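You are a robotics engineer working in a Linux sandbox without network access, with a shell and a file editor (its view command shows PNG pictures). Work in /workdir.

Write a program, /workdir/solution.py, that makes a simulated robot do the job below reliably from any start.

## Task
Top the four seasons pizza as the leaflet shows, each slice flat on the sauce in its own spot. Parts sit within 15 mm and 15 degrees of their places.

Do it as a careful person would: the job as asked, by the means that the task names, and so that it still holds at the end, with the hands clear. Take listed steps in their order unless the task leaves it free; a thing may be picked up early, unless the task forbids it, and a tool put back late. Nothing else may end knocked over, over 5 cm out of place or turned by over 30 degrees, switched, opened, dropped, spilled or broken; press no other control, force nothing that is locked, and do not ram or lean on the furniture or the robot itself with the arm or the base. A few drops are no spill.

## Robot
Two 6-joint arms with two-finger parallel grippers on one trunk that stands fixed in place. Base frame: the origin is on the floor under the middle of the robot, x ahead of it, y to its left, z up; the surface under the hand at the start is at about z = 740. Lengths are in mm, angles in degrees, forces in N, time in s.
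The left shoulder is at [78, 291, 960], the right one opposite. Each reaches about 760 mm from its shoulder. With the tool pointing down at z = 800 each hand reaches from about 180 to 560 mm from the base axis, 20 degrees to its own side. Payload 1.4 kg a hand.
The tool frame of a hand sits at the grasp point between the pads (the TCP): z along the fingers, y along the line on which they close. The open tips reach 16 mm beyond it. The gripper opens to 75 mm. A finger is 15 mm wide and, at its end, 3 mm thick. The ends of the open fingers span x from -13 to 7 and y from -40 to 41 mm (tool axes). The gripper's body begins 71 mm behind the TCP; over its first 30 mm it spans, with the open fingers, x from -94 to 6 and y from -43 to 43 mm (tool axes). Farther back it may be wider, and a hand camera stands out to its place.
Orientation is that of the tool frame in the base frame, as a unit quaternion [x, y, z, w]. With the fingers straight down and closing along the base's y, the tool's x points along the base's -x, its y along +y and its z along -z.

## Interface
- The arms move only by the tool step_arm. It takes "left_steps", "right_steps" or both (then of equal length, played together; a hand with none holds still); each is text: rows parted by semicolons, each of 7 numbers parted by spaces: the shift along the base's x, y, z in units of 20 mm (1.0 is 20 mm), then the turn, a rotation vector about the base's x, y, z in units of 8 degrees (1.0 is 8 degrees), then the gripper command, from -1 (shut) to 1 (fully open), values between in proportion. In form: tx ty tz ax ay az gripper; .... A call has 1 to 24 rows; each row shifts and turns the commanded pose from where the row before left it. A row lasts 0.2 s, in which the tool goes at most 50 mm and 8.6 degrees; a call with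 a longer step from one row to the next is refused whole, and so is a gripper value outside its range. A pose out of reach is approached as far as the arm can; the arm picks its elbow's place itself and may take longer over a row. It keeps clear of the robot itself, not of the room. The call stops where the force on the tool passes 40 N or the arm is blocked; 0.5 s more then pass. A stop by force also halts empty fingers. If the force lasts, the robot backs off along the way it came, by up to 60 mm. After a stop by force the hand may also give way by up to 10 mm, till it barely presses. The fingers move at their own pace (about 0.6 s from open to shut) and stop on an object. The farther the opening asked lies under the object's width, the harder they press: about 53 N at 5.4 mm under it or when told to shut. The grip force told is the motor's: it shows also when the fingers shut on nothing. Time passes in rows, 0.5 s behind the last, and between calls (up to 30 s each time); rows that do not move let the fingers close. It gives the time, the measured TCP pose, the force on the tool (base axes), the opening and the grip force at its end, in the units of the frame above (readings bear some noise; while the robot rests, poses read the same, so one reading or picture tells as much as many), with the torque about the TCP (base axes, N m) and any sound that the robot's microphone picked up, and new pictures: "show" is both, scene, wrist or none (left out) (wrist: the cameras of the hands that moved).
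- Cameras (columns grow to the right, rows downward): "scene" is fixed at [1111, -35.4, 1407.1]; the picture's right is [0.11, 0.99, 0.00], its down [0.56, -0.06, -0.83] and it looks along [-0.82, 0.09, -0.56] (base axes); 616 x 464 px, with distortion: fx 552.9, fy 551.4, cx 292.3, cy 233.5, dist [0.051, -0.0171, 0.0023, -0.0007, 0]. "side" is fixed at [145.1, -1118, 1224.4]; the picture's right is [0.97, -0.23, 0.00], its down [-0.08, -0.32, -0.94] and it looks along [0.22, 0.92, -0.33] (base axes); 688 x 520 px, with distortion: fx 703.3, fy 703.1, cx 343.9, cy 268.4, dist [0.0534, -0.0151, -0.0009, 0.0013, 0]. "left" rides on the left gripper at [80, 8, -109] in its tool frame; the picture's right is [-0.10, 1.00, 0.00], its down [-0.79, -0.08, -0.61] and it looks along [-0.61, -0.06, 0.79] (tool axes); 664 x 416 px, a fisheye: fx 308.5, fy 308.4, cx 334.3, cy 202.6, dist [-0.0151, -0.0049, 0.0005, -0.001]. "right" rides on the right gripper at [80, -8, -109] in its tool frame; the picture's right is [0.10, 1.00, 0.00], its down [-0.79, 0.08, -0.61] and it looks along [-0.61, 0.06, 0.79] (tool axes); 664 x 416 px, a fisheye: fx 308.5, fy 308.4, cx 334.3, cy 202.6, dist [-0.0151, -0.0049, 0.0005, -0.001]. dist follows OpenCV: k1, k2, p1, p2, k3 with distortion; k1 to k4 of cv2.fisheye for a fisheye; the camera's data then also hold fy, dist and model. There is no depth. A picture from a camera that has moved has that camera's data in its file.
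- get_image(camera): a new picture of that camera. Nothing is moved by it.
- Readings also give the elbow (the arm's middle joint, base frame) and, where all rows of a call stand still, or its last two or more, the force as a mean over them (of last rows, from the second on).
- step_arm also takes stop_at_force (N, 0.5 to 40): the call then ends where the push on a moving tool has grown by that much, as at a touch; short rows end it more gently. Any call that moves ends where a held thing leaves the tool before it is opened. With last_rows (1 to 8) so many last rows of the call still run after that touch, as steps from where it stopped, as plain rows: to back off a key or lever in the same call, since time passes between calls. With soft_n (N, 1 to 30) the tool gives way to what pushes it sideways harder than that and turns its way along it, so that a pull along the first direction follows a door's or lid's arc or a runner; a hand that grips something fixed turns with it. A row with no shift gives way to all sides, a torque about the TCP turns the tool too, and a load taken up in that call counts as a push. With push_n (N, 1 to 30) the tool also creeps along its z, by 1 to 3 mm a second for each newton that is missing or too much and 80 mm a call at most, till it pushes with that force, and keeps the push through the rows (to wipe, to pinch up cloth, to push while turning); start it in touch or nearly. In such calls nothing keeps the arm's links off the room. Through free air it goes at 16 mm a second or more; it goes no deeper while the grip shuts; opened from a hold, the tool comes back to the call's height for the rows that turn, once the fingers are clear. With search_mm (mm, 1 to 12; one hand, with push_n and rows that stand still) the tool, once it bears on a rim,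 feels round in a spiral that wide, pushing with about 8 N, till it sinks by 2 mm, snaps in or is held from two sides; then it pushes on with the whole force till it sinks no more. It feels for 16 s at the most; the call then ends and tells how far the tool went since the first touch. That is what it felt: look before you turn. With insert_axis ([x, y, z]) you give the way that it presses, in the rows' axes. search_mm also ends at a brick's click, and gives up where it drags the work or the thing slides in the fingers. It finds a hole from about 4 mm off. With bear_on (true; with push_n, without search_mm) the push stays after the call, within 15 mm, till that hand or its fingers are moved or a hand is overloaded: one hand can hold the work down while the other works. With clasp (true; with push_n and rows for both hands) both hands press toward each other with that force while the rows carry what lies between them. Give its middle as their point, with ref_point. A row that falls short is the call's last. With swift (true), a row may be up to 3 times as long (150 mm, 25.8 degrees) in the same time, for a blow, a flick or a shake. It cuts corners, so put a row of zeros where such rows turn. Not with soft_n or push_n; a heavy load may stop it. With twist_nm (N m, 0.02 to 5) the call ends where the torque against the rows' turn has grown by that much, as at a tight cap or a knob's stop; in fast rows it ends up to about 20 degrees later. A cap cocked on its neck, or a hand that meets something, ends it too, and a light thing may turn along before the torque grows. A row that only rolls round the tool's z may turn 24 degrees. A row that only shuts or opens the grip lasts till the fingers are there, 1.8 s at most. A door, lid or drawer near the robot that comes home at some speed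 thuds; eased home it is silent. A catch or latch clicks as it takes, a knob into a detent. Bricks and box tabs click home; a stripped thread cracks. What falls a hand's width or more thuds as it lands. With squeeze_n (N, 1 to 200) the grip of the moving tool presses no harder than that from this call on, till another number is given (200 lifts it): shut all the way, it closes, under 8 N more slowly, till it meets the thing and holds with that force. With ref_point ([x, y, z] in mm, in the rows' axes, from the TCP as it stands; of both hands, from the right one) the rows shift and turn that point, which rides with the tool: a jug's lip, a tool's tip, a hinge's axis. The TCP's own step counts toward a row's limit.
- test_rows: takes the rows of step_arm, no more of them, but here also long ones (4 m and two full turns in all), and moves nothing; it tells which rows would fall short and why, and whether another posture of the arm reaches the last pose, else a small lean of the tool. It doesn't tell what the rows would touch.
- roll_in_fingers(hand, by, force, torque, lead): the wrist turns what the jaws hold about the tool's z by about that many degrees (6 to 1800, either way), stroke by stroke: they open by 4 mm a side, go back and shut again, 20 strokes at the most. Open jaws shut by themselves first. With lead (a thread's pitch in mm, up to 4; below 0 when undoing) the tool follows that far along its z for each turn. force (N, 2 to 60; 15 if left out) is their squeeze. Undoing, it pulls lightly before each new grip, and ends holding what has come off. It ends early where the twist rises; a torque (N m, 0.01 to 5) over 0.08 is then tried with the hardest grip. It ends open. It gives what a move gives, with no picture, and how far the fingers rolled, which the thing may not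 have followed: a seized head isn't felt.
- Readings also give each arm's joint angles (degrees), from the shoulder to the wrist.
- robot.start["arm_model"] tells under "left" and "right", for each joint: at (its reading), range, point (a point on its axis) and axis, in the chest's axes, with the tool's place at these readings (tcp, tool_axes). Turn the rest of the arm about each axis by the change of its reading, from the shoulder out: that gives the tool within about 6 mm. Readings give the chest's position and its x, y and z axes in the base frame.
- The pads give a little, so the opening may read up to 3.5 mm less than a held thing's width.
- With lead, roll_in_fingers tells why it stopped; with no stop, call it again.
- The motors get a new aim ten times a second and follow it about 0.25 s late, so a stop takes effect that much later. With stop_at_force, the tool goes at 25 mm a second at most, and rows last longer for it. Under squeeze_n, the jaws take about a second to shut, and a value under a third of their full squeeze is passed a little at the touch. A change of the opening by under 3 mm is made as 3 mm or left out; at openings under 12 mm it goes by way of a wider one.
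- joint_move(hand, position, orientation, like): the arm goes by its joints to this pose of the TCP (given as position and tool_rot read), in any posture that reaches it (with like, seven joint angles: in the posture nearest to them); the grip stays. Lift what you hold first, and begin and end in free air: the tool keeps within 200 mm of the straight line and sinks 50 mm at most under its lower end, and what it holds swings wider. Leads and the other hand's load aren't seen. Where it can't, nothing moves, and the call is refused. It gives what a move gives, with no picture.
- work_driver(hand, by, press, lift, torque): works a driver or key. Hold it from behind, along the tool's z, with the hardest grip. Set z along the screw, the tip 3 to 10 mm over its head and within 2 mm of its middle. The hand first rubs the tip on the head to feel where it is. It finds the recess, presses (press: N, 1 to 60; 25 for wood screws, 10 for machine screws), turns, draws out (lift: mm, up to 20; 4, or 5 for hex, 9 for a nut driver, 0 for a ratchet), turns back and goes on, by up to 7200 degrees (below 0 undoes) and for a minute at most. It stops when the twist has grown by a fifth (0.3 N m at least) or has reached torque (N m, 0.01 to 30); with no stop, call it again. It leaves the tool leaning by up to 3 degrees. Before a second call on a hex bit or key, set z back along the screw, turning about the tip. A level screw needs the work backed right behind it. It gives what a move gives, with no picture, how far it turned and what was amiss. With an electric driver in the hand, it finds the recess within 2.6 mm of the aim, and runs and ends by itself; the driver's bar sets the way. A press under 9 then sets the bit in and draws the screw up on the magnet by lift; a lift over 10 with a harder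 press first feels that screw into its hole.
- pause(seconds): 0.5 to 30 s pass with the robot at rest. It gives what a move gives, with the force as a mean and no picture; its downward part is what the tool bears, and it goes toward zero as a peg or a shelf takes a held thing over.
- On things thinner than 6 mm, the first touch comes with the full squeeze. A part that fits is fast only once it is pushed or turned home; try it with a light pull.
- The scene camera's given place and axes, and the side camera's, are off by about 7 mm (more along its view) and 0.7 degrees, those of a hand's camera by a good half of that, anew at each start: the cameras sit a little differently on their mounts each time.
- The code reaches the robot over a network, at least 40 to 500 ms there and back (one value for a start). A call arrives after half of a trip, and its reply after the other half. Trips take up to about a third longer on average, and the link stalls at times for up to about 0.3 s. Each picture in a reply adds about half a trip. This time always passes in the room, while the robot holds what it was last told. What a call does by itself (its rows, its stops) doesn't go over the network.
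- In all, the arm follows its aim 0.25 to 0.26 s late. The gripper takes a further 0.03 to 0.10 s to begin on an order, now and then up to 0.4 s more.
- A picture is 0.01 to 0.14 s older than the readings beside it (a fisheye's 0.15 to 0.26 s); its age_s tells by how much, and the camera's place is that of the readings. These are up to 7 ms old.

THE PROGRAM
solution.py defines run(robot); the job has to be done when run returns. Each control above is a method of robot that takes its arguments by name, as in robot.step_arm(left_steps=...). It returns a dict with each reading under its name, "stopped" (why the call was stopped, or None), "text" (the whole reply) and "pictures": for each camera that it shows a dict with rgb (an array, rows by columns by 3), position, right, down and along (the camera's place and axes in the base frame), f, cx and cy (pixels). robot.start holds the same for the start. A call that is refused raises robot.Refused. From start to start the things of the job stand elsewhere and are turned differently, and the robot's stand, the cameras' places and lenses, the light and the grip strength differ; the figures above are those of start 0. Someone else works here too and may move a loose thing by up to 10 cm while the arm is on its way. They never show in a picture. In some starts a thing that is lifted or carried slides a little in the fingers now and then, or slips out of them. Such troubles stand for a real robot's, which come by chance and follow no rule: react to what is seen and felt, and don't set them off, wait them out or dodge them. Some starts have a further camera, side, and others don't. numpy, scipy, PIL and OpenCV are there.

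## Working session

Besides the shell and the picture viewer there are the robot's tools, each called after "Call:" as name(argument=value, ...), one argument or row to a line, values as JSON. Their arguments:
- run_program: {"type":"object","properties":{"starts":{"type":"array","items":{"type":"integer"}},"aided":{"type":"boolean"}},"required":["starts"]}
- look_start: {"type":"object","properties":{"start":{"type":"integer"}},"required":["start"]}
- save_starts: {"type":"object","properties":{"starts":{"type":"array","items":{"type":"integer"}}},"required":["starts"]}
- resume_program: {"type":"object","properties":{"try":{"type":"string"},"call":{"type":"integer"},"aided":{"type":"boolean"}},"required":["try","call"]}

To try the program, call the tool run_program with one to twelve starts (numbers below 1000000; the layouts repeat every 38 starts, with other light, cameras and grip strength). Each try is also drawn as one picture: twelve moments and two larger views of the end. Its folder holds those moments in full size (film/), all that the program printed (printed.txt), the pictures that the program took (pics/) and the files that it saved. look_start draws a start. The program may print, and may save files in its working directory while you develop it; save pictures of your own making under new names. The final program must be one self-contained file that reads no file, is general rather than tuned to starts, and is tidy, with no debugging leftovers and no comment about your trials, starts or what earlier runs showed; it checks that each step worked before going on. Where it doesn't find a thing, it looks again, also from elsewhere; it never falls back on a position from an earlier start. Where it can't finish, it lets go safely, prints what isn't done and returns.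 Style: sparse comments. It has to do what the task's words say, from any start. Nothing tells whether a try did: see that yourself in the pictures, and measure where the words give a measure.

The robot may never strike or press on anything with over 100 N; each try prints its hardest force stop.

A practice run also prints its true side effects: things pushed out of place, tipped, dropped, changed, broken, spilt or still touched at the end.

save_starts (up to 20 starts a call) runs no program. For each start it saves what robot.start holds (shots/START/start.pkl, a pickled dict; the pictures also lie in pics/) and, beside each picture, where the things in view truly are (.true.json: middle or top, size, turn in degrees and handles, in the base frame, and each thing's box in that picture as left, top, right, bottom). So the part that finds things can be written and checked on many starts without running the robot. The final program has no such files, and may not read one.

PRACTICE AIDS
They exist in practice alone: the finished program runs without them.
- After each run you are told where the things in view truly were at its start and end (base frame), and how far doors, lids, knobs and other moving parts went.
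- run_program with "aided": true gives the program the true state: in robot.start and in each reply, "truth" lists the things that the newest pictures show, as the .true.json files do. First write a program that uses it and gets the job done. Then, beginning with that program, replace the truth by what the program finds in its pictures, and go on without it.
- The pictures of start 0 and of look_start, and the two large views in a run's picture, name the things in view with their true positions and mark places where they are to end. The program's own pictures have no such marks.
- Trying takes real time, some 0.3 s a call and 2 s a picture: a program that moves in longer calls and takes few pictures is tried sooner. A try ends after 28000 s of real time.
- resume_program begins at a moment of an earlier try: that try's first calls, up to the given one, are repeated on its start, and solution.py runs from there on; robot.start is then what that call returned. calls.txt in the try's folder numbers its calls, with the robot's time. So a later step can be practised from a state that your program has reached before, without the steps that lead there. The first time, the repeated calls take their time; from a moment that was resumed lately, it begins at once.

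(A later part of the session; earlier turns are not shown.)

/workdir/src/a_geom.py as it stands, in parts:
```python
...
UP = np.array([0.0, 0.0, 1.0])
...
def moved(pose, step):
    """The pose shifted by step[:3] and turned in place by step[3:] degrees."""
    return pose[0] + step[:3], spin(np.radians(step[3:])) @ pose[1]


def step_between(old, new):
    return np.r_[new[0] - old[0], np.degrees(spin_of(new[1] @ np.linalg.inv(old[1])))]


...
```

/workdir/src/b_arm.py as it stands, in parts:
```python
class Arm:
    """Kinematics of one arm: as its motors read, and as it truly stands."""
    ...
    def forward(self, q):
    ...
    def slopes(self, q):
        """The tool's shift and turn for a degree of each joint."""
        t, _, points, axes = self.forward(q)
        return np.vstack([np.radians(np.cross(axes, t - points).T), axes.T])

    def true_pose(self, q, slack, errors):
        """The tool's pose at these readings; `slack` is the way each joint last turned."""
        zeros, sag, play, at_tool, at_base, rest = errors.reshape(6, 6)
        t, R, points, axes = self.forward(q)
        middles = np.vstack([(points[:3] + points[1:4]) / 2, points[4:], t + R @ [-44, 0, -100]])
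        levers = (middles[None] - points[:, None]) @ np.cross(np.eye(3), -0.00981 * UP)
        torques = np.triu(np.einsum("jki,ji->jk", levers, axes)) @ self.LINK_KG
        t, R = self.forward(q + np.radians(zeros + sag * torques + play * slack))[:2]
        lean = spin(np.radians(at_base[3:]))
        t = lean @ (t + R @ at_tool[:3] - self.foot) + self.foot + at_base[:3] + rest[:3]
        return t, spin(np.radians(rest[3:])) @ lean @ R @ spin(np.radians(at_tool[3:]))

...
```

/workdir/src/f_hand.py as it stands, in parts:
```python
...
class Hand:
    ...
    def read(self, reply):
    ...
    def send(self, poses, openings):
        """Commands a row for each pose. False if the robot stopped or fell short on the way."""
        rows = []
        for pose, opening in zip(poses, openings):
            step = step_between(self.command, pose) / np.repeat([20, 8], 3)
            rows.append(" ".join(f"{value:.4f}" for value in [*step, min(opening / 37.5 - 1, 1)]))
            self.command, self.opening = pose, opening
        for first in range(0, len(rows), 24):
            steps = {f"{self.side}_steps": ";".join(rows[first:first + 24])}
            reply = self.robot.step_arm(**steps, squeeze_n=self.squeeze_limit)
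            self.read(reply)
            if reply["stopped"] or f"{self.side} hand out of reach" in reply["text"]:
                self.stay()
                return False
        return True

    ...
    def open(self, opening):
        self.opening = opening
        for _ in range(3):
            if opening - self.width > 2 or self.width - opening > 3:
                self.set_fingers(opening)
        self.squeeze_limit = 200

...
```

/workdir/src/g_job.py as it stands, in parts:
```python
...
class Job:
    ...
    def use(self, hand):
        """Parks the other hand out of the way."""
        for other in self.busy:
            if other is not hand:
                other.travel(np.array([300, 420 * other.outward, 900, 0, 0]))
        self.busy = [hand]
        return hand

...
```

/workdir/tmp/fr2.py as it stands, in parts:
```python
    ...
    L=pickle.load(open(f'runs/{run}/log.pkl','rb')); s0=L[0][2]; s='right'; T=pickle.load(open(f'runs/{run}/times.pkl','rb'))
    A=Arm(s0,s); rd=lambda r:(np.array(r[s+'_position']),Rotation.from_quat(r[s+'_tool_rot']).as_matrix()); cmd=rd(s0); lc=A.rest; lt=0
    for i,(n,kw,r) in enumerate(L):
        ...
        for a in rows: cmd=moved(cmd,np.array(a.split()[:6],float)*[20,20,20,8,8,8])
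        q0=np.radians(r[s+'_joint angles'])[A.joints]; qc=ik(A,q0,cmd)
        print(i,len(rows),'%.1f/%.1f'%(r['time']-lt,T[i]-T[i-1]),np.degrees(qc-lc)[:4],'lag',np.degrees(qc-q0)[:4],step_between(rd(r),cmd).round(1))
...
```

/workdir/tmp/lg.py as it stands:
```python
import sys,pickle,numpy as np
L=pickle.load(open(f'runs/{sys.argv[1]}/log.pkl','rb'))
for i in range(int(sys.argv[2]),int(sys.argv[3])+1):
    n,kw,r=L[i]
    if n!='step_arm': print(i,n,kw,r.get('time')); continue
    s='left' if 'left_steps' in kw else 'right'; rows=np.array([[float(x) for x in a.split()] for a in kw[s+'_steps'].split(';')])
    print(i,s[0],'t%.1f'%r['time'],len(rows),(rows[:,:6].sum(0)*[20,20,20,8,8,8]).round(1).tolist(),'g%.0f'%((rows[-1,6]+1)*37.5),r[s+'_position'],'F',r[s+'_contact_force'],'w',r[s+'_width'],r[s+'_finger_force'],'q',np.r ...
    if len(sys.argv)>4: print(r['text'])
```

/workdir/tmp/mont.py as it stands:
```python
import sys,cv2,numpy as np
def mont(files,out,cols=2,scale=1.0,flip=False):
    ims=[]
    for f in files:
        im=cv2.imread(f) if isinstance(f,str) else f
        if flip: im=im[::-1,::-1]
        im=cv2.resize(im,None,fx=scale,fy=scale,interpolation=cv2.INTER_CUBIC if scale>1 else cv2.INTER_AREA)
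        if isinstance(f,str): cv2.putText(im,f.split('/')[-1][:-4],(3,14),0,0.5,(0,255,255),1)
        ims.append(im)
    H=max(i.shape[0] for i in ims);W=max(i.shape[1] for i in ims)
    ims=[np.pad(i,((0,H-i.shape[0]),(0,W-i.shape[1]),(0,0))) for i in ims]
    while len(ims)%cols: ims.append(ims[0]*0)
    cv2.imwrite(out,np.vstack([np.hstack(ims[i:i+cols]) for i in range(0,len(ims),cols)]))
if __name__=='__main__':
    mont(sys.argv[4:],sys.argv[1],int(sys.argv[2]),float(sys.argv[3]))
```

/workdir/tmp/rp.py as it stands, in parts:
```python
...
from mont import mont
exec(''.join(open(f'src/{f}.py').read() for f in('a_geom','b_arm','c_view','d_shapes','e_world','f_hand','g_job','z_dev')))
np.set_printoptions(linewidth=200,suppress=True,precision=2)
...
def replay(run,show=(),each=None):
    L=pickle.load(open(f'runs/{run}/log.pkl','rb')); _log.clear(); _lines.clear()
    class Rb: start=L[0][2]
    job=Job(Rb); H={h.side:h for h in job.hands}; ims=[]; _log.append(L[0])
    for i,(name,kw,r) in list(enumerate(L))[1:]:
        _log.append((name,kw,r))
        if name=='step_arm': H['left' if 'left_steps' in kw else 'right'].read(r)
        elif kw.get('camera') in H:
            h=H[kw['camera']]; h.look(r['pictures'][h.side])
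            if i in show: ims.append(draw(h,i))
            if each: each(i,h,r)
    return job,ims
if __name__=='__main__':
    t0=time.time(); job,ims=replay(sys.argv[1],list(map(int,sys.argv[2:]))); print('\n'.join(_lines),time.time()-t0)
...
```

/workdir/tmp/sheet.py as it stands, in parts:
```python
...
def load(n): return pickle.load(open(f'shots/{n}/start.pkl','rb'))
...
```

```bash
cd /workdir && cut -c1-230 runs/015_start0/trace.txt | grep -v " move \| shift \|set_fing" | sed -n '1,6p;30,36p;92,135p'
```

```text
3 4s look () -> None L bas(-2,-3,0,-2) tom(12,3,2) tom(14,-1,-1) mus(8,-7,-0,-3) mus(9,-4,0,-4) mus(8,-1,0,-2) +1
5 8s look () -> None L bas(7,-2,0,-0) tom(9,-3,-0) mus(8,-4,-0,-1) mus(9,-3,0,-2) tom(10,-3,-1) boa +1
8 14s look () -> None R bas(7,-5,0,-1) cou(2,-2,0) cou(1,-4,-0) cou(1,-5,-0) oli(4,-2,0) oli(3,-5,-0) oli(4,-3,0) oli(3,-4,-0) +1
10 16s look () -> None R bas(7,-6,-0,-1) boa cou(4,-5,-0) cou(4,-6,0) oli(5,-5,-0) oli(5,-5,0) +1
11 16s forget_base () -> None  +0
12 19s look () -> None R boa(8,-6,0) bas(9,-6,0,-1) +1
13 71s seat_base () -> True  +28
43 76s look () -> None R boa cou(4,-5,-0) cou(4,-7,0) oli(5,-6,-0) oli(6,-4,0) oli(5,-6,0) bas(8,-7,0,-0) +1
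45 78s look () -> None R boa cou(5,-7,0) moz(6,-6,0) +1
46 78s plan_transfer (mozz[518, -214, 757] spot[0, 0] (R L)) -> (R 14 g10)  +0
47 81s look () -> None R boa cou(4,-7,0) bas(8,-7,-0,-0) moz(5,-6,0) +1
48 81s plan_transfer (mozz[517, -214, 757] spot[0, 0] (R)) -> (R 14 g10)  +0
46 86s pick (mozz[518, -214, 757] spot[0, 0]) -> R  +6
132 209s look () -> None L mus(11,-6,0,-1) +1
133 209s plan_transfer (mush[319, 300, 755] spot[73, -37] (L)) -> (L 14 g-50)  +0
131 215s pick (mush[319, 300, 755] spot[73, -37]) -> L  +7
138 215s landing (L spot[73, -37]) -> [507.4,10.2,763.0,-51.6,14.0]  +0
139 220s look () -> None L oli(5,-5,-0) oli(5,-7,-1) oli(6,-5,-0) oli(5,-5,-0) bas(8,-7,-0,-1) tom(9,-7,0) tom(9,-8,-0) mus(9,-8,-0,-1) mus(8,-8,-0,-1) Hmus(11,-11,-3,-1) +1
140 220s landing (L spot[73, -37]) -> [505.6,13.6,766.4,-51.3,14.0]  +0
146 227s look () -> None L cou(4,-5,0) cou(4,-6,0) oli(5,-5,-0) oli(5,-7,-1) oli(6,-5,-0) oli(5,-5,-0) bas(10,-9,-1,-2) moz(10,-9,1) tom(10,-10,-0) mus(9,-10,-0,-1) mus(8,-10,-0,-1) mus(9,-10,-0,-1) +1
138 227s place (L spot[73, -37]) -> None  +9
147 227s plan_transfer (cour[426, -304, 755] spot[-34, -34] (R L)) -> (R 14 g0)  +0
150 233s forget_base () -> None  +0
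149 233s look () -> None R cou(4,-7,0) cou(4,-8,0) oli(5,-7,-1) oli(6,-5,-0) oli(5,-5,-0) +1
147 233s pick (cour[426, -304, 755] spot[-34, -34]) -> None  +3
152 239s look () -> None L tom(-21,22,-16) tom(20,-26,-16) tom(23,-28,-16) mus(13,18,-15,-2) +1
154 242s look () -> None L tom(15,-18,-11) tom(16,-21,-12) +1
156 245s look () -> None L  +1
159 250s look () -> None R cou(4,-6,0) cou(4,-8,0) oli(5,-7,-1) oli(5,-5,-0) +1
161 252s look () -> None R cou(4,-8,0) +1
163 255s look () -> None R cou(4,-5,0) cou(4,-6,0) cou(4,-8,0) oli(5,-5,-0) oli(5,-7,-1) oli(6,-5,-0) oli(5,-5,-0) +1
166 260s look () -> None L  +1
168 263s look () -> None L  +1
170 266s look () -> None L oli(5,-7,-1) oli(6,-5,-0) tom(14,-11,-8) tom(15,-14,-12) tom(13,-12,-7) mus(8,-9,-0,-1) moz(7,-7,1) mus(16,-23,-15,-1) +1
172 269s look () -> None L oli(5,-6,-0) oli(6,-6,-0) moz(7,-7,1) +1
175 274s look () -> None R cou(5,-6,0) cou(4,-7,-0) oli(6,-6,-0) oli(6,-7,-1) oli(6,-6,-0) oli(6,-6,-1) +1
177 277s look () -> None R cou(4,-7,0) cou(4,-8,-0) oli(6,-7,-1) +1
179 280s look () -> None R boa cou(5,-7,0) cou(5,-8,-0) oli(6,-7,-1) mus(7,-8,1,-0) moz(8,-7,1) mus(6,-8,2,-0) bas(7,-7,-0,-1) mus(7,-7,0,-1) +1
180 280s forget_base () -> None  +0
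181 283s look () -> None R boa(8,-7,-1) tom(14,-2,-7) tom(15,-1,-10) bas(8,-7,0,-0) moz(9,-6,0) tom(9,-8,0) mus(8,-7,0,-0) mus(9,-8,0,-1) +1
150 283s find_base (None) -> True  +32
182 283s seat () -> [442.8,44.3]  +0
182 283s seat_base () -> True  +0
182 283s plan_transfer (toma[478, 128, 764] spot[37, 75] (L R)) -> (R 31 g60)  +0
183 287s look () -> None R tom(11,-5,-3) tom(10,-5,-3) bas(8,-7,-1,-1) tom(8,-8,-0) +1
184 287s plan_transfer (toma[475, 125, 768] spot[37, 75] (R)) -> (R 26 g60)  +0
186 290s look () -> None R tom(10,-6,-3) tom(9,-6,-2) bas(8,-8,-1,-1) tom(9,-8,-1) +1
182 290s pick (toma[478, 128, 764] spot[37, 75]) -> None  +5
189 297s look () -> None L boa tom(9,-8,-1) tom(9,-7,-1) bas(8,-8,-1,-1) moz(9,-7,-0) mus(8,-8,-0,-1) mus(9,-8,-0,-1) +1
191 300s look () -> None L boa tom(9,-8,-1) bas(8,-8,-1,-1) tom(8,-8,-0) +1
193 302s look () -> None L boa bas(8,-8,-1,-1) +1
196 307s look () -> None R boa cou(5,-7,0) cou(5,-8,-0) oli(6,-7,-1) oli(6,-6,-0) bas(8,-8,-1,-1) moz(8,-7,-0) mus(7,-8,-0,-1) mus(8,-8,-0,-0) +1
198 310s look () -> None R boa cou(5,-8,-0) +1
200 312s look () -> None R cou(5,-6,0) cou(5,-7,0) cou(5,-8,-0) oli(6,-6,-0) oli(6,-7,-1) oli(6,-6,-0) oli(6,-6,-0) bas(8,-8,-1,-1) moz(8,-7,-0) +1
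203 317s look () -> None L  +1
205 319s look () -> None L boa +1
207 323s look () -> None L oli(6,-7,-1) oli(6,-6,-0) tom(9,-8,-0) tom(8,-7,-0) bas(8,-8,-1,-1) moz(8,-7,0) tom(8,-9,-0) mus(7,-8,-0,-1) mus(8,-8,-0,-0) mus(7,-8,-0,-2) +1
```

```bash
cd /workdir; grep -n "^6[6-9] \|^7[0-2] " runs/015_start4/trace.txt | cut -c1-200; python3 tmp/lg.py 015_start4 66 72; grep -n "^2[3-9] \|^3[0-9] " runs/015_start4/trace.txt | grep "move\|shift" | cut -c1-200;  python3 - <<'E'
import pickle, numpy as np, cv2, sys
sys.path.insert(0,'tmp')
from mont import mont
L=pickle.load(open(f'runs/015_start4/log.pkl','rb'))
ims=[]
for i in (15,22,67,70):
    p=list(L[i][2]['pictures'].values())[0]
    im=p['rgb'][:,:,::-1].copy(); cv2.putText(im,str(i),(3,14),0,0.5,(0,255,255),1); ims.append(im)
mont(ims,'tmp/a.png',2,1.0)
E
```

```text
101:66 119s plan_transfer (mozz[586, -181, 757] spot[0, 0] (R L)) -> (R 31 g10)  +0
102:66 122s move ([586.0,-181.3,792.0,10.1,31.0] [586.0,-181.3,777.0,10.1,31.0]) -> True [-0.6,4.0,-0.0] +1
103:67 122s look () -> None R oli(23,12,-1) cou(-26,-1,-0) moz(-26,0,-0) +1
104:68 122s plan_transfer (mozz[587, -182, 757] spot[0, 0] (R)) -> (R 31 g10)  +0
105:68 124s move ([586.9,-181.7,760.9,10.4,31.0]) -> True [-4.0,-1.2,-4.5] +1
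106:68 124s shift ([586.9,-181.7,760.9,10.4,31.0] 2) -> 6.2  +1
107:69 125s move ([586.9,-181.7,792.0,10.4,31.0]) -> True [-1.3,0.3,-1.6] +1
108:70 125s look () -> None R cou(-26,-1,-0) moz(-26,0,-0) +1
109:66 125s pick (mozz[586, -181, 757] spot[0, 0]) -> None  +5
110:71 125s plan_transfer (mozz[587, -182, 757] spot[0, 0] (R L)) -> (R 31 g40)  +0
111:71 128s move ([587.0,-181.7,792.0,40.3,31.0] [587.0,-181.7,777.0,40.3,31.0]) -> True [1.8,-2.3,2.0] +1
113:72 128s look () -> None R oli-miss cou(-26,-1,-1) moz(-27,0,0) +1
114:71 128s pick (mozz[587, -182, 757] spot[0, 0]) -> None  +2
66 r t121.9 7 [61.7, 149.5, -74.2, 0.7, -10.3, 11.7] g55 [609.6, -182.0, 794.1] F [10.1, 1.3, -0.9] w 55.0 0.0 q [12, 56, 0, 68, 24, 92, 3] 
67 get_image {'camera': 'right'} None
68 r t123.8 3 [4.3, 4.0, -14.9, 0.3, -0.4, 0.9] g55 [614.4, -177.8, 779.8] F [8.8, 1.9, -0.6] w 55.0 0.1 q [13, 58, 0, 68, 22, 92, 3] 
69 r t125.3 4 [0.5, -0.3, 38.4, 0.1, -0.4, -0.1] g55 [611.4, -179.3, 807.9] F [-0.4, -0.8, -1.4] w 55.0 0.1 q [13, 55, 0, 66, 28, 92, 3] 
70 get_image {'camera': 'right'} None
71 r t128.5 8 [-4.6, -1.3, -27.2, -0.5, 1.3, 30.0] g55 [609.3, -180.8, 789.3] F [-13.8, -2.0, 1.8] w 55.0 0.0 q [10, 59, 0, 62, 32, 76, -26] 
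72 get_image {'camera': 'right'} None
32:23 44s move ([502.7,196.2,792.0,350.0,36.0] [502.7,196.2,785.2,350.0,36.0]) -> True [2.1,2.9,-1.7] +1
34:25 47s move ([502.5,195.8,762.9,350.0,36.0]) -> True [0.6,0.3,0.0] +1
35:25 47s shift ([502.5,195.8,762.9,350.0,36.0] 2) -> 0.7  +1
39:27 54s move ([554.7,173.6,762.9,333.3,36.0] [598.3,137.3,762.9,316.7,36.0] [629.5,89.8,762.9,300.0,36.0]) -> False [0.0,0.0,0.0] +1
41:29 57s move ([624.6,110.3,792.0,-53.3,37.4]) -> True [0.7,0.5,0.8] +1
44:30 59s move ([484.1,67.9,865.0,-28.7,10.0]) -> True [-0.6,-0.1,0.7] +1
48:32 63s move ([563.1,-50.3,792.0,370.0,36.0] [563.1,-50.3,784.7,370.0,36.0]) -> True [1.2,-1.6,2.9] +1
50:34 65s move ([563.4,-50.6,762.4,370.0,36.0]) -> True [-1.4,1.9,-3.9] +1
51:35 66s move ([563.4,-50.6,762.4,370.0,36.0]) -> True [-0.8,1.1,-1.9] +1
52:36 67s move ([563.4,-50.6,762.4,370.0,36.0]) -> True [-0.2,1.6,-1.9] +1
53:34 67s shift ([563.4,-50.6,762.4,370.0,36.0] 2) -> 2.5  +3
56:38 74s move ([518.4,-56.6,762.4,356.7,36.0] [473.3,-52.0,762.4,343.3,36.0] [430.3,-37.3,762.4,330.0,36.0]) -> True [-6.2,2.4,-3.9] +1
```

View /workdir/tmp/a.png

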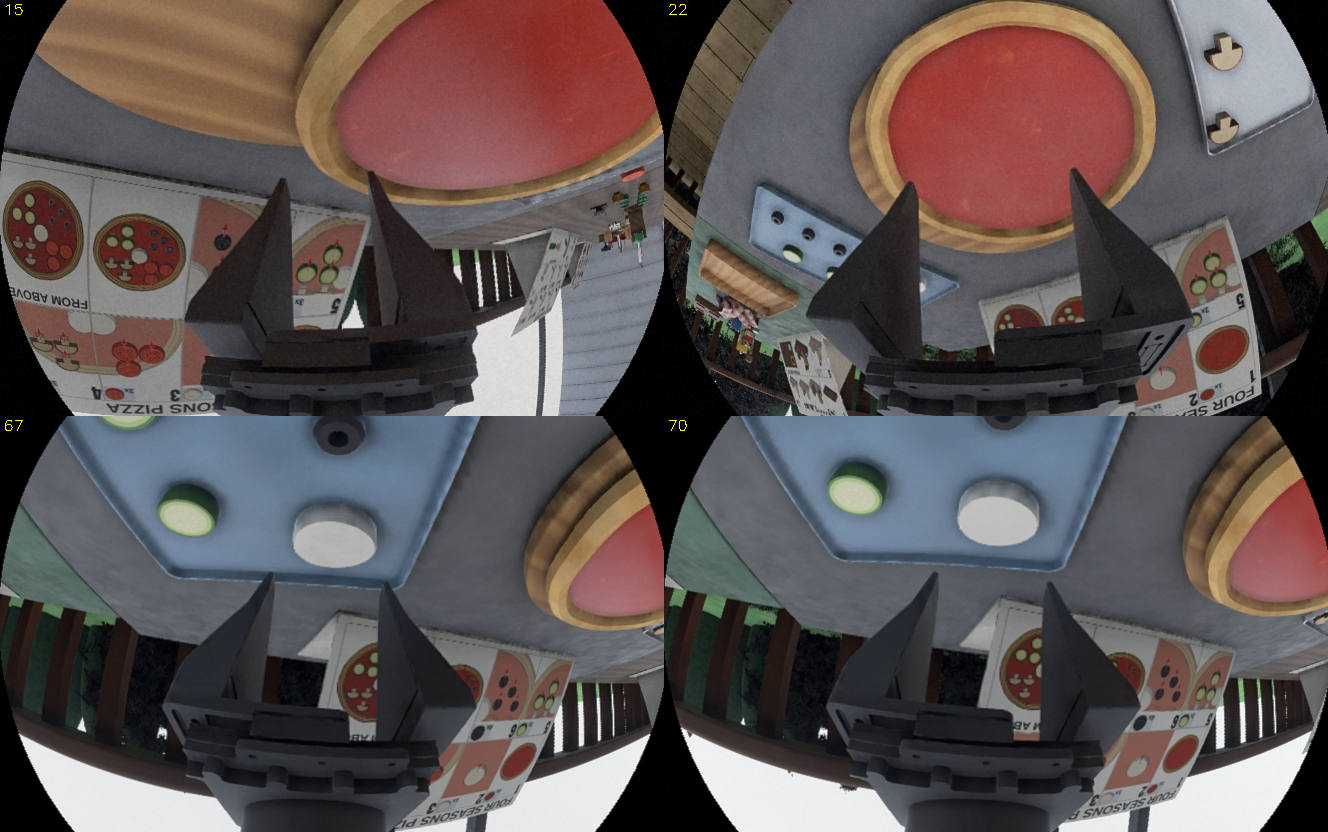

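```bash
cd /workdir && cat > tmp/fr.py <<'E'
import pickle,sys
exec(''.join(open(f'src/{f}.py').read() for f in('a_geom','b_arm')))
np.set_printoptions(linewidth=200,suppress=True,precision=2)
def torques(arm,q):
    t,R,points,axes=arm.forward(q)
    middles=np.vstack([(points[:3]+points[1:4])/2,points[4:],t+R@[-44,0,-100]])
    levers=(middles[None]-points[:,None])@np.cross(np.eye(3),-0.00981*UP)
    return np.triu(np.einsum("jki,ji->jk",levers,axes))@arm.LINK_KG
def data(run,side):
    L=pickle.load(open(f'runs/{run}/log.pkl','rb')); S=L[0][2]; arm=Arm(S,side)
    rd=lambda r:(np.array(r[side+'_position']),Rotation.from_quat(r[side+'_tool_rot']).as_matrix())
    cmd=rd(S); qo=arm.rest; out=[]; last=S
    for i,(n,kw,r) in enumerate(L):
        if n!='step_arm' or side+'_steps' not in kw: continue
        rows=np.array([[float(x) for x in a.split()] for a in kw[side+'_steps'].split(';')])
        for row in rows: cmd=moved(cmd,row[:6]*np.repeat([20,8],3))
        q=np.radians(r[side+'_joint angles'])[arm.joints]; J=arm.slopes(q)
        if r['stopped'] or 'out of reach' in r['text']: cmd=rd(r); continue
        lag=np.linalg.solve(J,step_between(rd(r),cmd))
        tail=np.linalg.solve(J,rows[-2:,:6].sum(0)*np.repeat([20,8],3))
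        free=not(rows[-1,6]<-.99)
        out.append(dict(i=i,lag=lag,tail=tail,tau=torques(arm,q),free=free,q=q,J=J,F=r[side+'_contact_force'],dq=np.degrees(q-qo),n=len(rows),cart=step_between(rd(r),cmd))); qo=q
    return out
if __name__=='__main__':
  import matplotlib; matplotlib.use('Agg'); import matplotlib.pyplot as plt
  runs=[('013_start3','left'),('015_start0','left'),('015_start0','right'),('015_start4','left'),('015_start4','right')]
  f,ax=plt.subplots(len(runs),6,figsize=(18,12))
  for k,(run,side) in enumerate(runs):
    D=[d for d in data(run,side) if d['free']]
    for j in range(6):
        E=[d for d in D if abs(d['tail'][j])>.3]
        x=[abs(d['tau'][j]) if 0<j<5 else abs(d['tau'][1]) for d in E]
        ax[k,j].scatter(x,[d['lag'][j] for d in E],c=['r' if d['tail'][j]>0 else 'b' for d in E],s=[4 if d['n']>4 else 16 for d in E]); ax[k,j].set_ylim(-1.3,1.3); ax[k,j].grid()
    ax[k,0].set_ylabel(run+side[0])
  plt.tight_layout(); plt.savefig('tmp/a.png',dpi=80)
E
python3 tmp/fr.py
```

```text
Traceback (most recent call last):
  File "/workdir/tmp/fr.py", line 25, in <module>
    import matplotlib; matplotlib.use('Agg'); import matplotlib.pyplot as plt
    ^^^^^^^^^^^^^^^^^
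ModuleNotFoundError: No module named 'matplotlib'
```

```bash
cd /workdir && cat > tmp/plot.py <<'E'
import cv2,numpy as np
def scatter(x,y,cols,sizes,xr,yr,title='',W=260,H=210):
    im=np.full((H,W,3),255,'u1')
    P=lambda a,b:(int((a-xr[0])/(xr[1]-xr[0])*(W-1)),int((yr[1]-b)/(yr[1]-yr[0])*(H-1)))
    for g in np.arange(np.ceil(yr[0]*2)/2,yr[1],0.5 if yr[1]-yr[0]<5 else 2): cv2.line(im,P(xr[0],g),P(xr[1],g),(200,200,200) if abs(g)>1e-6 else (0,0,0))
    for a,b,c,s in zip(x,y,cols,sizes): cv2.circle(im,P(a,b),s,c,-1)
    cv2.putText(im,title+' x%.1f..%.1f'%tuple(xr),(2,12),0,.38,(0,0,0)); cv2.rectangle(im,(0,0),(W-1,H-1),(0,0,0)); return im
E
python3 - <<'E'
import sys; sys.path.insert(0,'tmp')
from fr import *; from plot import *
runs=[('013_start3','left'),('015_start0','left'),('015_start0','right'),('015_start4','left'),('015_start4','right')]
rows=[]
for run,side in runs:
    D=[d for d in data(run,side) if d['free']]; row=[]
    for j in range(6):
        E=[d for d in D if abs(d['tail'][j])>.3]
        x=[abs(d['tau'][j]) if 0<j<5 else abs(d['tau'][1]) for d in E]
        row.append(scatter(x,[d['lag'][j] for d in E],[(0,0,255) if d['tail'][j]>0 else (255,0,0) for d in E],[1 if d['n']>4 else 2 for d in E],(0,[14,14,9,2.5,1,14][j]),(-1.4,1.4),run[2:]+side[0]+' J%d'%(j+1)))
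    rows.append(np.hstack(row))
cv2.imwrite('tmp/a.png',np.vstack(rows))
E
```

```text
(no output)
```

View /workdir/tmp/a.png

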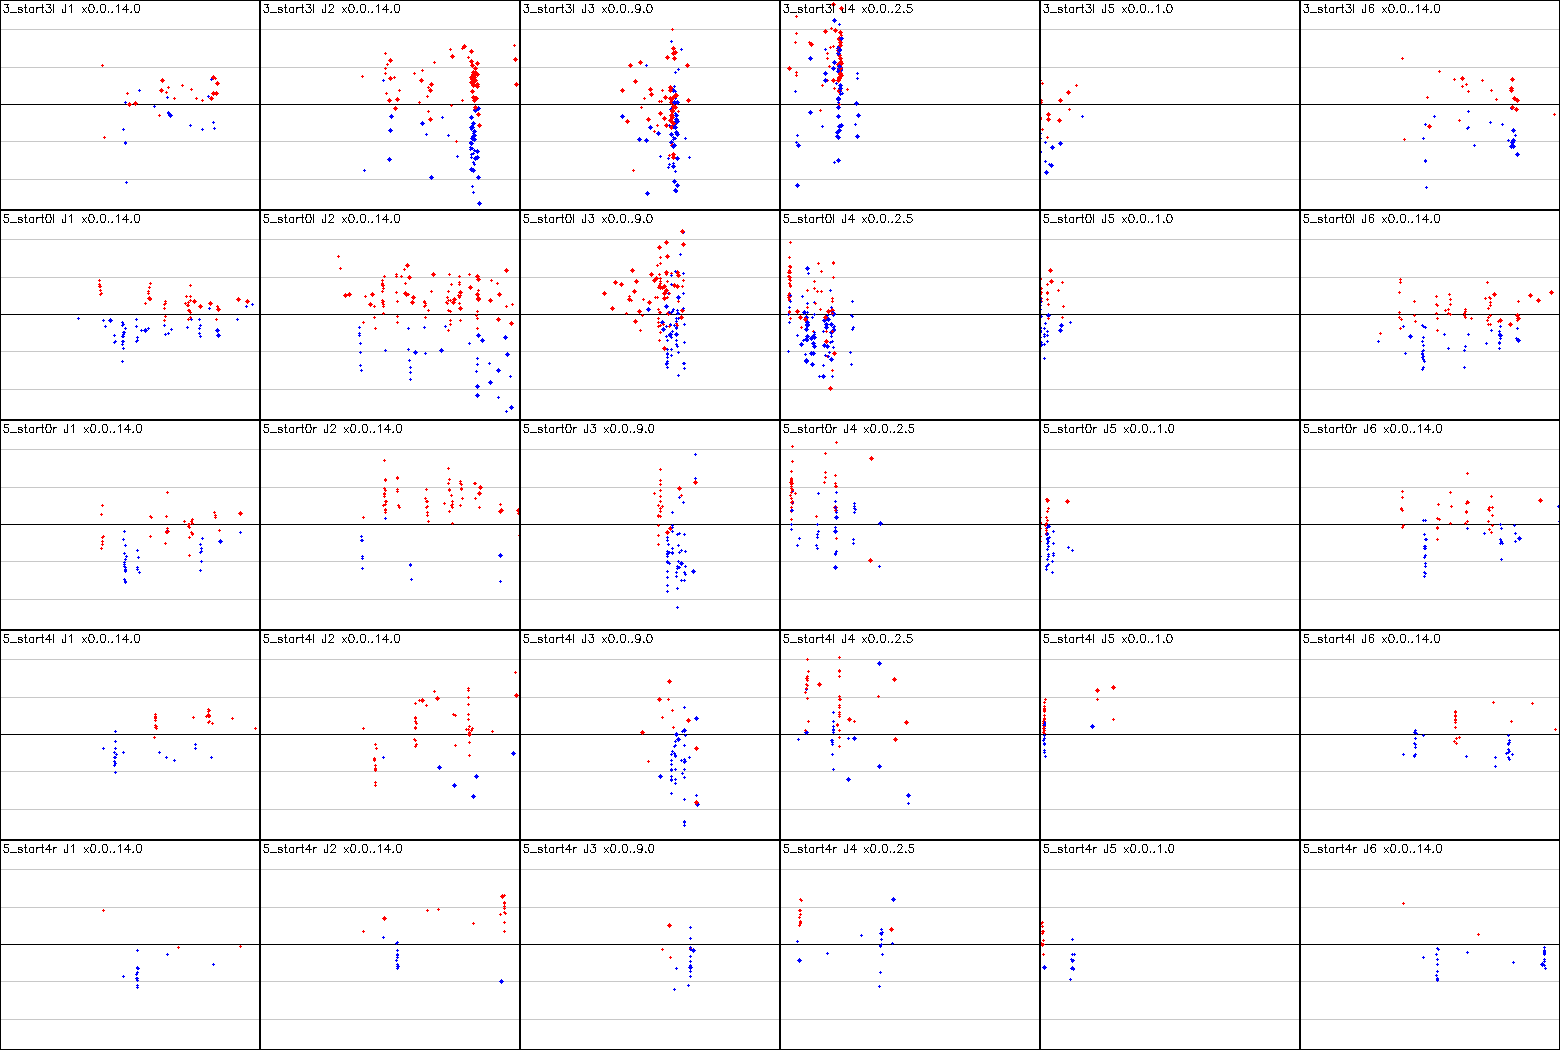

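```bash
cd /workdir && python3 - <<'E'
import sys; sys.path.insert(0,'tmp')
from fr import *
for d in data('015_start4','right')[:40]:
    print(d['i'],d['n'],np.degrees(d['q']).round(0).astype(int),'lag',d['lag'],'cart',d['cart'].round(1),'tail',np.sign(d['tail']*(abs(d['tail'])>.1)).astype(int),d['F'])
E
```

```text
1 4 [-23  10 108  62  90 -23] lag [ 0.25  0.35  0.26 -0.21 -0.11  0.16] cart [-0.1  1.8 -2.6  0.3  0.3  0.1] tail [ 1  1  1 -1 -1  0] [-0.5, -0.6, 2.2]
7 6 [  8   4 123  53  90   8] lag [ 0.46  0.17 -0.07  0.04  0.28  0.55] cart [-0.2  1.4 -0.4 -0.3  0.1 -0.1] tail [ 1  1  1 -1 -1  1] [0.4, -1.9, -0.9]
9 6 [ 0 25 97 50 91  0] lag [-0.13  0.46 -0.6   0.2   0.2  -0.11] cart [ 1.8 -1.5 -0.3 -0.2  0.1 -0.1] tail [-1  1 -1  0  1 -1] [-4.4, 0.4, -0.4]
11 6 [-22  10 108  62  91 -22] lag [-0.42  0.09 -0.17  0.29 -0.13 -0.17] cart [-1.1 -1.4  0.4  0.2  0.2 -0.3] tail [-1 -1  1  1  1 -1] [-5.6, 2.1, -2.1]
62 7 [ 0 30 90 51 91  1] lag [-0.04  0.47 -0.33 -0.12  0.01  0.14] cart [ 1.6 -0.2 -1.7  0.   0.  -0.2] tail [ 1  1 -1 -1  1  1] [-8.3, -0.8, -1.1]
64 5 [-3 42 74 44 90  0] lag [-0.27  0.28 -0.54  0.12 -0.25 -0.24] cart [ 1.7 -1.9  0.4  0.1 -0.1  0. ] tail [-1  1 -1 -1 -1 -1] [-10.9, 0.9, -0.3]
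66 7 [12 56 68 24 92  3] lag [-0.03  0.4   0.18  0.01 -0.15  0.08] cart [-2.2 -0.3 -4.8  0.   0.6 -0. ] tail [ 1  1  0 -1 -1 -1] [10.1, 1.3, -0.9]
68 3 [13 58 68 22 92  3] lag [-0.06  0.65 -0.31  0.6  -0.31 -0.27] cart [-2.7 -0.5 -5.4 -0.1  1.   0.3] tail [ 1  1 -1 -1 -1 -1] [8.8, 1.9, -0.6]
69 4 [13 55 66 28 92  3] lag [-0.04 -0.5  -0.09  0.2  -0.33 -0.12] cart [ 0.8  0.7  4.9  0.3 -0.3  0.2] tail [ 0 -1 -1  1  0  0] [-0.4, -0.8, -1.4]
71 8 [ 10  59  62  32  76 -26] lag [ 0.04  0.41 -0.05  0.15 -0.32 -0.32] cart [-1.7  0.8 -3.7  0.1  0.4  0.5] tail [ 1  1  1 -1 -1 -1] [-13.8, -2.0, 1.8]
73 13 [-20  14 103  62  91 -20] lag [-0.41 -0.22 -0.17  0.46  0.15 -0.13] cart [-1.8 -2.1  2.  -0.1  0.1 -0.3] tail [-1 -1  1  1  1 -1] [7.3, -1.2, 1.2]
79 12 [ 10  58  63  31  76 -25] lag [-0.06  0.54 -0.05 -0.   -0.21 -0.12] cart [-1.3 -0.2 -4.8  0.1  0.5  0.1] tail [ 0  1 -1 -1 -1 -1] [2.8, 1.1, 0.8]
81 13 [-20  15 103  63  91 -20] lag [-0.45  0.01 -0.24  0.46  0.28 -0.42] cart [-1.9 -2.9  1.2 -0.2  0.3 -0. ] tail [-1 -1  0  1  1 -1] [4.4, -0.2, 0.6]
87 12 [ 10  59  62  32  76 -26] lag [-0.12  0.48 -0.23 -0.01 -0.33 -0.08] cart [-0.1 -0.3 -3.2  0.2  0.3  0.1] tail [ 0  1 -1 -1 -1 -1] [0.8, 0.7, 0.4]
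89 13 [-20  15 102  63  91 -20] lag [-0.38 -0.18 -0.13  0.36  0.24 -0.27] cart [-1.7 -2.4  1.6 -0.2  0.1 -0.1] tail [-1 -1  0  1  1 -1] [-0.6, 1.1, -2.2]
95 12 [ 10  59  63  31  76 -26] lag [-0.22  0.51 -0.29 -0.03 -0.13 -0.14] cart [ 0.6 -1.8 -3.2  0.   0.2 -0. ] tail [ 0  1 -1 -1 -1 -1] [-5.9, -1.3, 0.6]
97 13 [-20  15 102  63  91 -19] lag [-0.32 -0.09 -0.11  0.4   0.17 -0.45] cart [-1.8 -2.   1.1 -0.1  0.3  0.1] tail [-1 -1  0  1  1 -1] [6.1, -0.9, -0.6]
103 12 [ 10  59  63  31  77 -25] lag [ 0.02  0.51 -0.16  0.16 -0.32 -0.04] cart [-1.5  0.8 -4.1  0.2  0.5  0.2] tail [ 1  1 -1 -1 -1 -1] [-8.4, -0.8, 1.8]
105 13 [-20  15 102  63  91 -20] lag [-0.48 -0.13  0.11  0.29  0.18 -0.2 ] cart [-2.8 -2.3  0.5 -0.1  0.3 -0.3] tail [-1 -1  0  1  1 -1] [2.6, -0.5, -0.1]
111 12 [ 10  59  63  31  76 -24] lag [ 0.12  0.18  0.23 -0.56  0.07 -0.1 ] cart [ 0.4  0.9 -2.2 -0.1 -0.2  0.2] tail [ 1  1 -1 -1 -1 -1] [-2.1, 0.0, 3.0]
113 13 [-20  15 102  63  91 -19] lag [-0.31 -0.32  0.01  0.4   0.15 -0.2 ] cart [-2.2 -1.5  1.8 -0.1  0.1 -0.1] tail [-1 -1  0  1  1 -1] [5.5, -2.3, -0.4]
119 12 [ 10  58  63  31  77 -24] lag [-0.22  0.43  0.09 -0.14 -0.47 -0.1 ] cart [-1.  -1.1 -4.2  0.3  0.4  0.1] tail [ 1  1 -1 -1 -1 -1] [2.3, 0.0, 0.7]
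121 13 [-20  15 102  63  91 -19] lag [-0.46 -0.3   0.17  0.31 -0.01 -0.48] cart [-2.8 -1.8  1.   0.1  0.2  0. ] tail [-1 -1  0  1  1 -1] [3.7, -0.9, 0.7]
127 12 [ 10  59  63  31  76 -24] lag [-0.15  0.29 -0.23  0.07 -0.31 -0.29] cart [ 0.3 -0.7 -1.5  0.1  0.1  0.2] tail [ 1  1 -1 -1 -1 -1] [-2.0, -0.2, 0.9]
129 13 [-21  15 102  63  91 -20] lag [-0.08 -0.27  0.    0.29  0.3  -0.05] cart [-1.5 -0.9  1.6 -0.3  0.1 -0. ] tail [-1 -1  0  1  1 -1] [2.9, -0.5, -0.7]
135 12 [ 10  58  63  31  76 -24] lag [-0.21  0.57 -0.43  0.13 -0.22 -0.13] cart [ 0.4 -1.5 -3.1  0.1  0.3  0. ] tail [ 1  1 -1 -1 -1 -1] [-7.5, -1.4, 2.1]
137 13 [-20  15 102  63  91 -19] lag [-0.57  0.03 -0.21  0.59  0.   -0.36] cart [-2.5 -2.5  1.1  0.1  0.4 -0.2] tail [-1 -1  0  1  1 -1] [3.2, -0.3, 0.6]
143 12 [ 10  58  63  31  76 -25] lag [-0.15  0.66 -0.36  0.2  -0.14 -0.2 ] cart [-0.5 -1.4 -4.5 -0.   0.5  0.1] tail [ 1  1 -1 -1 -1 -1] [3.5, 0.3, 1.0]
145 13 [-20  15 102  63  91 -20] lag [-0.32 -0.29  0.17  0.26  0.29 -0.07] cart [-2.6 -1.7  1.1 -0.2  0.2 -0.2] tail [-1 -1  0  1  1 -1] [2.7, 0.5, -2.7]
151 12 [ 10  58  63  31  77 -24] lag [-0.06  0.49 -0.07 -0.37 -0.2  -0.23] cart [ 0.5 -0.  -3.7  0.1  0.   0.2] tail [ 1  1 -1 -1 -1 -1] [-10.6, -1.3, 0.9]
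153 13 [-20  15 102  63  91 -19] lag [-0.54 -0.15 -0.08  0.6   0.05 -0.47] cart [-3.  -2.4  1.5  0.1  0.4 -0.1] tail [-1 -1  1  1  1 -1] [5.6, -1.2, 1.0]
```

```bash
cd /workdir && cat > tmp/fr2.py <<'E'
import sys; sys.path.insert(0,'tmp')
from fr import *
from scipy.optimize import least_squares
runs=[('013_start3','left'),('013_start0','left'),('015_start0','left'),('015_start0','right'),('015_start4','left'),('015_start4','right'),('011_start0','left'),('012_start1','left'),('012_start2','left')]
for run,side in runs:
    D=data(run,side)
    if len(D)<10: continue
    # use calls up to the first stop only get their own offset
    L=pickle.load(open(f'runs/{run}/log.pkl','rb')); stops=[i for i,(n,kw,r) in enumerate(L) if side+'_steps' in kw and (r.get('stopped') or 'out of reach' in r['text'])]
    D=[d for d in D if d['free'] and d['cart'][2]>-8]
    seg=np.searchsorted(stops,[d['i'] for d in D]); ns=seg.max()+1
    A=[];b=[];jj=[]
    for d,sg in zip(D,seg):
        Ji=np.linalg.inv(d['J'])
        for j in range(6):
            if abs(d['tail'][j])<(.5 if d['n']<4 else .25) or (d['n']<4 and np.sign(d['dq'][j])!=np.sign(d['tail'][j])): continue
            s=np.sign(d['tail'][j]); r=np.zeros(6*ns+6+3+3); r[6*sg:6*sg+6]=Ji[j]; r[6*ns+j]=s
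            if 0<j<4: r[6*ns+5+j]=s*(abs(d['tau'][j])-[0,9,5,.5][j]); r[6*ns+8+j]=d['tau'][j]
            A.append(r); b.append(d['lag'][j]); jj.append(j)
    A,b,jj=map(np.array,(A,b,jj))
    reg=np.r_[np.tile([.15/3]*3+[.15/.5]*3,ns),[0]*6,.5,1,1,1,1,1]
    x=np.linalg.lstsq(np.vstack([A,np.diag(reg)]),np.r_[b,0*reg],rcond=None)[0]; res=b-A@x
    print(run,side,len(D),'c',x[:6].round(1),'a',x[6*ns:6*ns+6],'b',x[-6:-3].round(3),'sag',x[-3:].round(3),'res',np.array([res[jj==j].std() for j in range(6)]))
E
python3 tmp/fr2.py
```

```text
013_start3 left 150 c [ 2.   0.3  0.8 -0.2 -0.3  0. ] a [0.19 0.45 0.15 0.19 0.24 0.29] b [0.01 0.02 0.  ] sag [-0.01  0.04 -0.34] res [0.32 0.28 0.4  0.38 0.26 0.25]
013_start0 left 112 c [-1.3 -0.2  0.8 -0.1  0.1  0. ] a [0.06 0.45 0.14 0.28 0.2  0.23] b [-0.   -0.05  0.26] sag [-0.01 -0.03 -0.18] res [0.16 0.31 0.27 0.49 0.17 0.25]
015_start0 left 172 c [-0.9  0.4 -0.2  0.1  0.1 -0.1] a [0.15 0.4  0.2  0.14 0.19 0.2 ] b [ 0.02 -0.08 -0.17] sag [ 0.01 -0.05 -0.18] res [0.13 0.22 0.32 0.3  0.2  0.17]
015_start0 right 81 c [ 0.9 -1.   1.3  0.1  0.  -0.1] a [0.24 0.34 0.29 0.27 0.21 0.22] b [ 0.03 -0.17  0.11] sag [-0.01  0.06 -0.2 ] res [0.19 0.19 0.35 0.27 0.18 0.22]
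015_start4 left 65 c [ 0.8  0.3  0.2  0.  -0.1  0.1] a [0.23 0.15 0.19 0.25 0.17 0.19] b [ 0.07 -0.03  0.13] sag [-0.    0.03 -0.3 ] res [0.11 0.28 0.32 0.26 0.12 0.15]
015_start4 right 31 c [-1.7 -0.2 -0.3  0.1  0.3 -0.1] a [0.22 0.3  0.23 0.17 0.15 0.28] b [ 0.04 -0.14 -0.17] sag [ 0.01 -0.08  0.09] res [0.15 0.12 0.18 0.19 0.13 0.13]
011_start0 left 165 c [ 0.3  0.1  0.1  0.2  0.1 -0. ] a [0.24 0.38 0.24 0.29 0.28 0.3 ] b [ 0.02 -0.06 -0.04] sag [-0.02  0.02  0.05] res [0.12 0.38 0.22 0.44 0.13 0.16]
```

```bash
cd /workdir && python3 - <<'E'
import pickle, numpy as np
np.set_printoptions(linewidth=200,suppress=True,precision=2)
for run in ('015_start0',):
    L=pickle.load(open(f'runs/{run}/log.pkl','rb')); last={}
    for i,(n,kw,r) in enumerate(L):
        if n!='step_arm': continue
        s='left' if 'left_steps' in kw else 'right'; o='right' if s=='left' else 'left'
        rows=np.array([[float(x) for x in a.split()] for a in kw[s+'_steps'].split(';')])
        if abs(rows[:,:6]).max()<1e-3 and i<150:
            print(i,s,len(rows),np.subtract(r[s+'_position'],last[s+'_position']),np.subtract(r[s+'_joint angles'],last[s+'_joint angles']),'w',r[s+'_width'],'| other',np.subtract(r[o+'_position'],last[o+'_position']))
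        last=r
E
cat runs/012_start1/printed.txt | head -40
```

```text
17 left 3 [ 0.8 -1.1  0.3] [-0.1  0.   0.   0.  -0.1 -0.2  0. ] w 15.9 | other [ 0.1 -0.1  0.1]
19 left 1 [-0.3 -0.5 -0.3] [ 0.   0.   0.   0.  -0.1 -0.2  0.1] w 32.2 | other [0.1 0.  0. ]
26 left 3 [ 1.3 -1.4  0.3] [ 0.1  0.2  0.  -0.3  0.   0.1 -0.5] w 17.0 | other [0. 0. 0.]
28 left 1 [-1.7 -0.4  0.3] [ 0.1  0.   0.   0.1  0.3 -0.2  0. ] w 31.4 | other [ 0.  -0.1  0. ]
35 left 3 [ 1.3 -1.   0. ] [ 0.   0.   0.  -0.1 -0.1  0.   1. ] w 16.3 | other [ 0.  -0.1  0. ]
37 left 1 [ 5.6 -1.2  0.2] [-0.1  0.   0.  -0.2 -1.2 -0.1 -0.4] w 32.2 | other [0. 0. 0.]
50 right 2 [-0.1 -0.8  0.1] [-0.2  0.1  0.  -0.3  0.2 -0.1 -0.1] w 45.9 | other [0. 0. 0.]
51 right 2 [ 0.  -0.2 -0.5] [ 0.   0.   0.   0.1 -0.1  0.   0. ] w 43.3 | other [0.1 0.1 0. ]
57 right 1 [-0.1  0.  -1.2] [ 0.  -0.1  0.   0.4 -0.5  0.   0. ] w 52.2 | other [0. 0. 0.]
65 left 2 [ 0.   0.  -0.4] [ 0.   0.1  0.   0.  -0.1 -0.1  0.1] w 40.0 | other [0. 0. 0.]
66 left 2 [ 0.1 -0.4  0.1] [ 0.   0.   0.  -0.1  0.1  0.   0. ] w 37.0 | other [ 0.  -0.1  0.1]
71 left 1 [0.1 0.1 0.1] [ 0.   0.2  0.  -0.2  0.3  0.   0. ] w 47.0 | other [0. 0. 0.]
78 left 2 [1.2 0.2 0.2] [ 0.1  0.   0.   0.  -0.3  0.   0. ] w 40.0 | other [0.  0.  0.1]
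79 left 2 [ 0.1 -0.3 -0.1] [0.  0.1 0.  0.  0.1 0.  0. ] w 37.0 | other [0.1 0.  0. ]
84 left 1 [-0.6  0.1 -0.7] [ 0.   0.1  0.  -0.1  0.   0.  -0.2] w 47.0 | other [0. 0. 0.]
93 left 2 [1.3 0.6 0. ] [ 0.  -0.1  0.   0.2 -0.6  0.   0. ] w 40.0 | other [0. 0. 0.]
94 left 2 [-0.1  0.   0. ] [0.  0.  0.  0.  0.1 0.  0. ] w 38.9 | other [ 0.  -0.1  0. ]
95 left 2 [-2.9  0.7  0.6] [ 0.  -0.2  0.   0.1  0.4  0.8  0. ] w 36.6 | other [0.1 0.1 0. ]
101 left 1 [ 0.1  0.5 -0.2] [-0.1  0.   0.   0.   0.1  0.   0. ] w 45.5 | other [0. 0. 0.]
108 left 2 [0.6 0.  0.2] [ 0.   0.   0.  -0.1 -0.1  0.1  0. ] w 33.7 | other [0. 0. 0.]
109 left 2 [0.3 0.3 0.1] [ 0.   0.   0.   0.1 -0.1  0.   0. ] w 33.3 | other [0. 0. 0.]
115 left 1 [ 0.3  0.7 -0.4] [0.  0.  0.  0.1 0.  0.2 0. ] w 41.1 | other [0.  0.1 0. ]
122 left 2 [-0.5 -0.4  0.1] [ 0.1 -0.1  0.   0.2 -0.2 -0.1  0.3] w 32.6 | other [ 0.  -0.1  0. ]
128 left 1 [ 0.1  0.  -1.3] [-0.1  0.4  0.  -0.5  0.4  0.   0. ] w 41.4 | other [0. 0. 0.]
135 left 2 [-0.2 -0.5  0. ] [ 0.1 -0.1  0.   0.   0.   0.   0.1] w 34.0 | other [0. 0. 0.]
136 left 2 [ 0.1 -0.2 -0.1] [ 0.   0.   0.   0.  -0.1 -0.1  0.1] w 33.3 | other [0. 0. 0.]
137 left 2 [0.1 0.1 0. ] [ 0.   0.   0.   0.   0.   0.  -0.1] w 32.9 | other [0. 0. 0.]
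144 left 1 [-0.2  0.2 -2.6] [ 0.  -0.2  0.   1.  -0.9  0.   0. ] w 40.7 | other [0. 0. 0.]
no truth calls 48 pics 1 real 269
```

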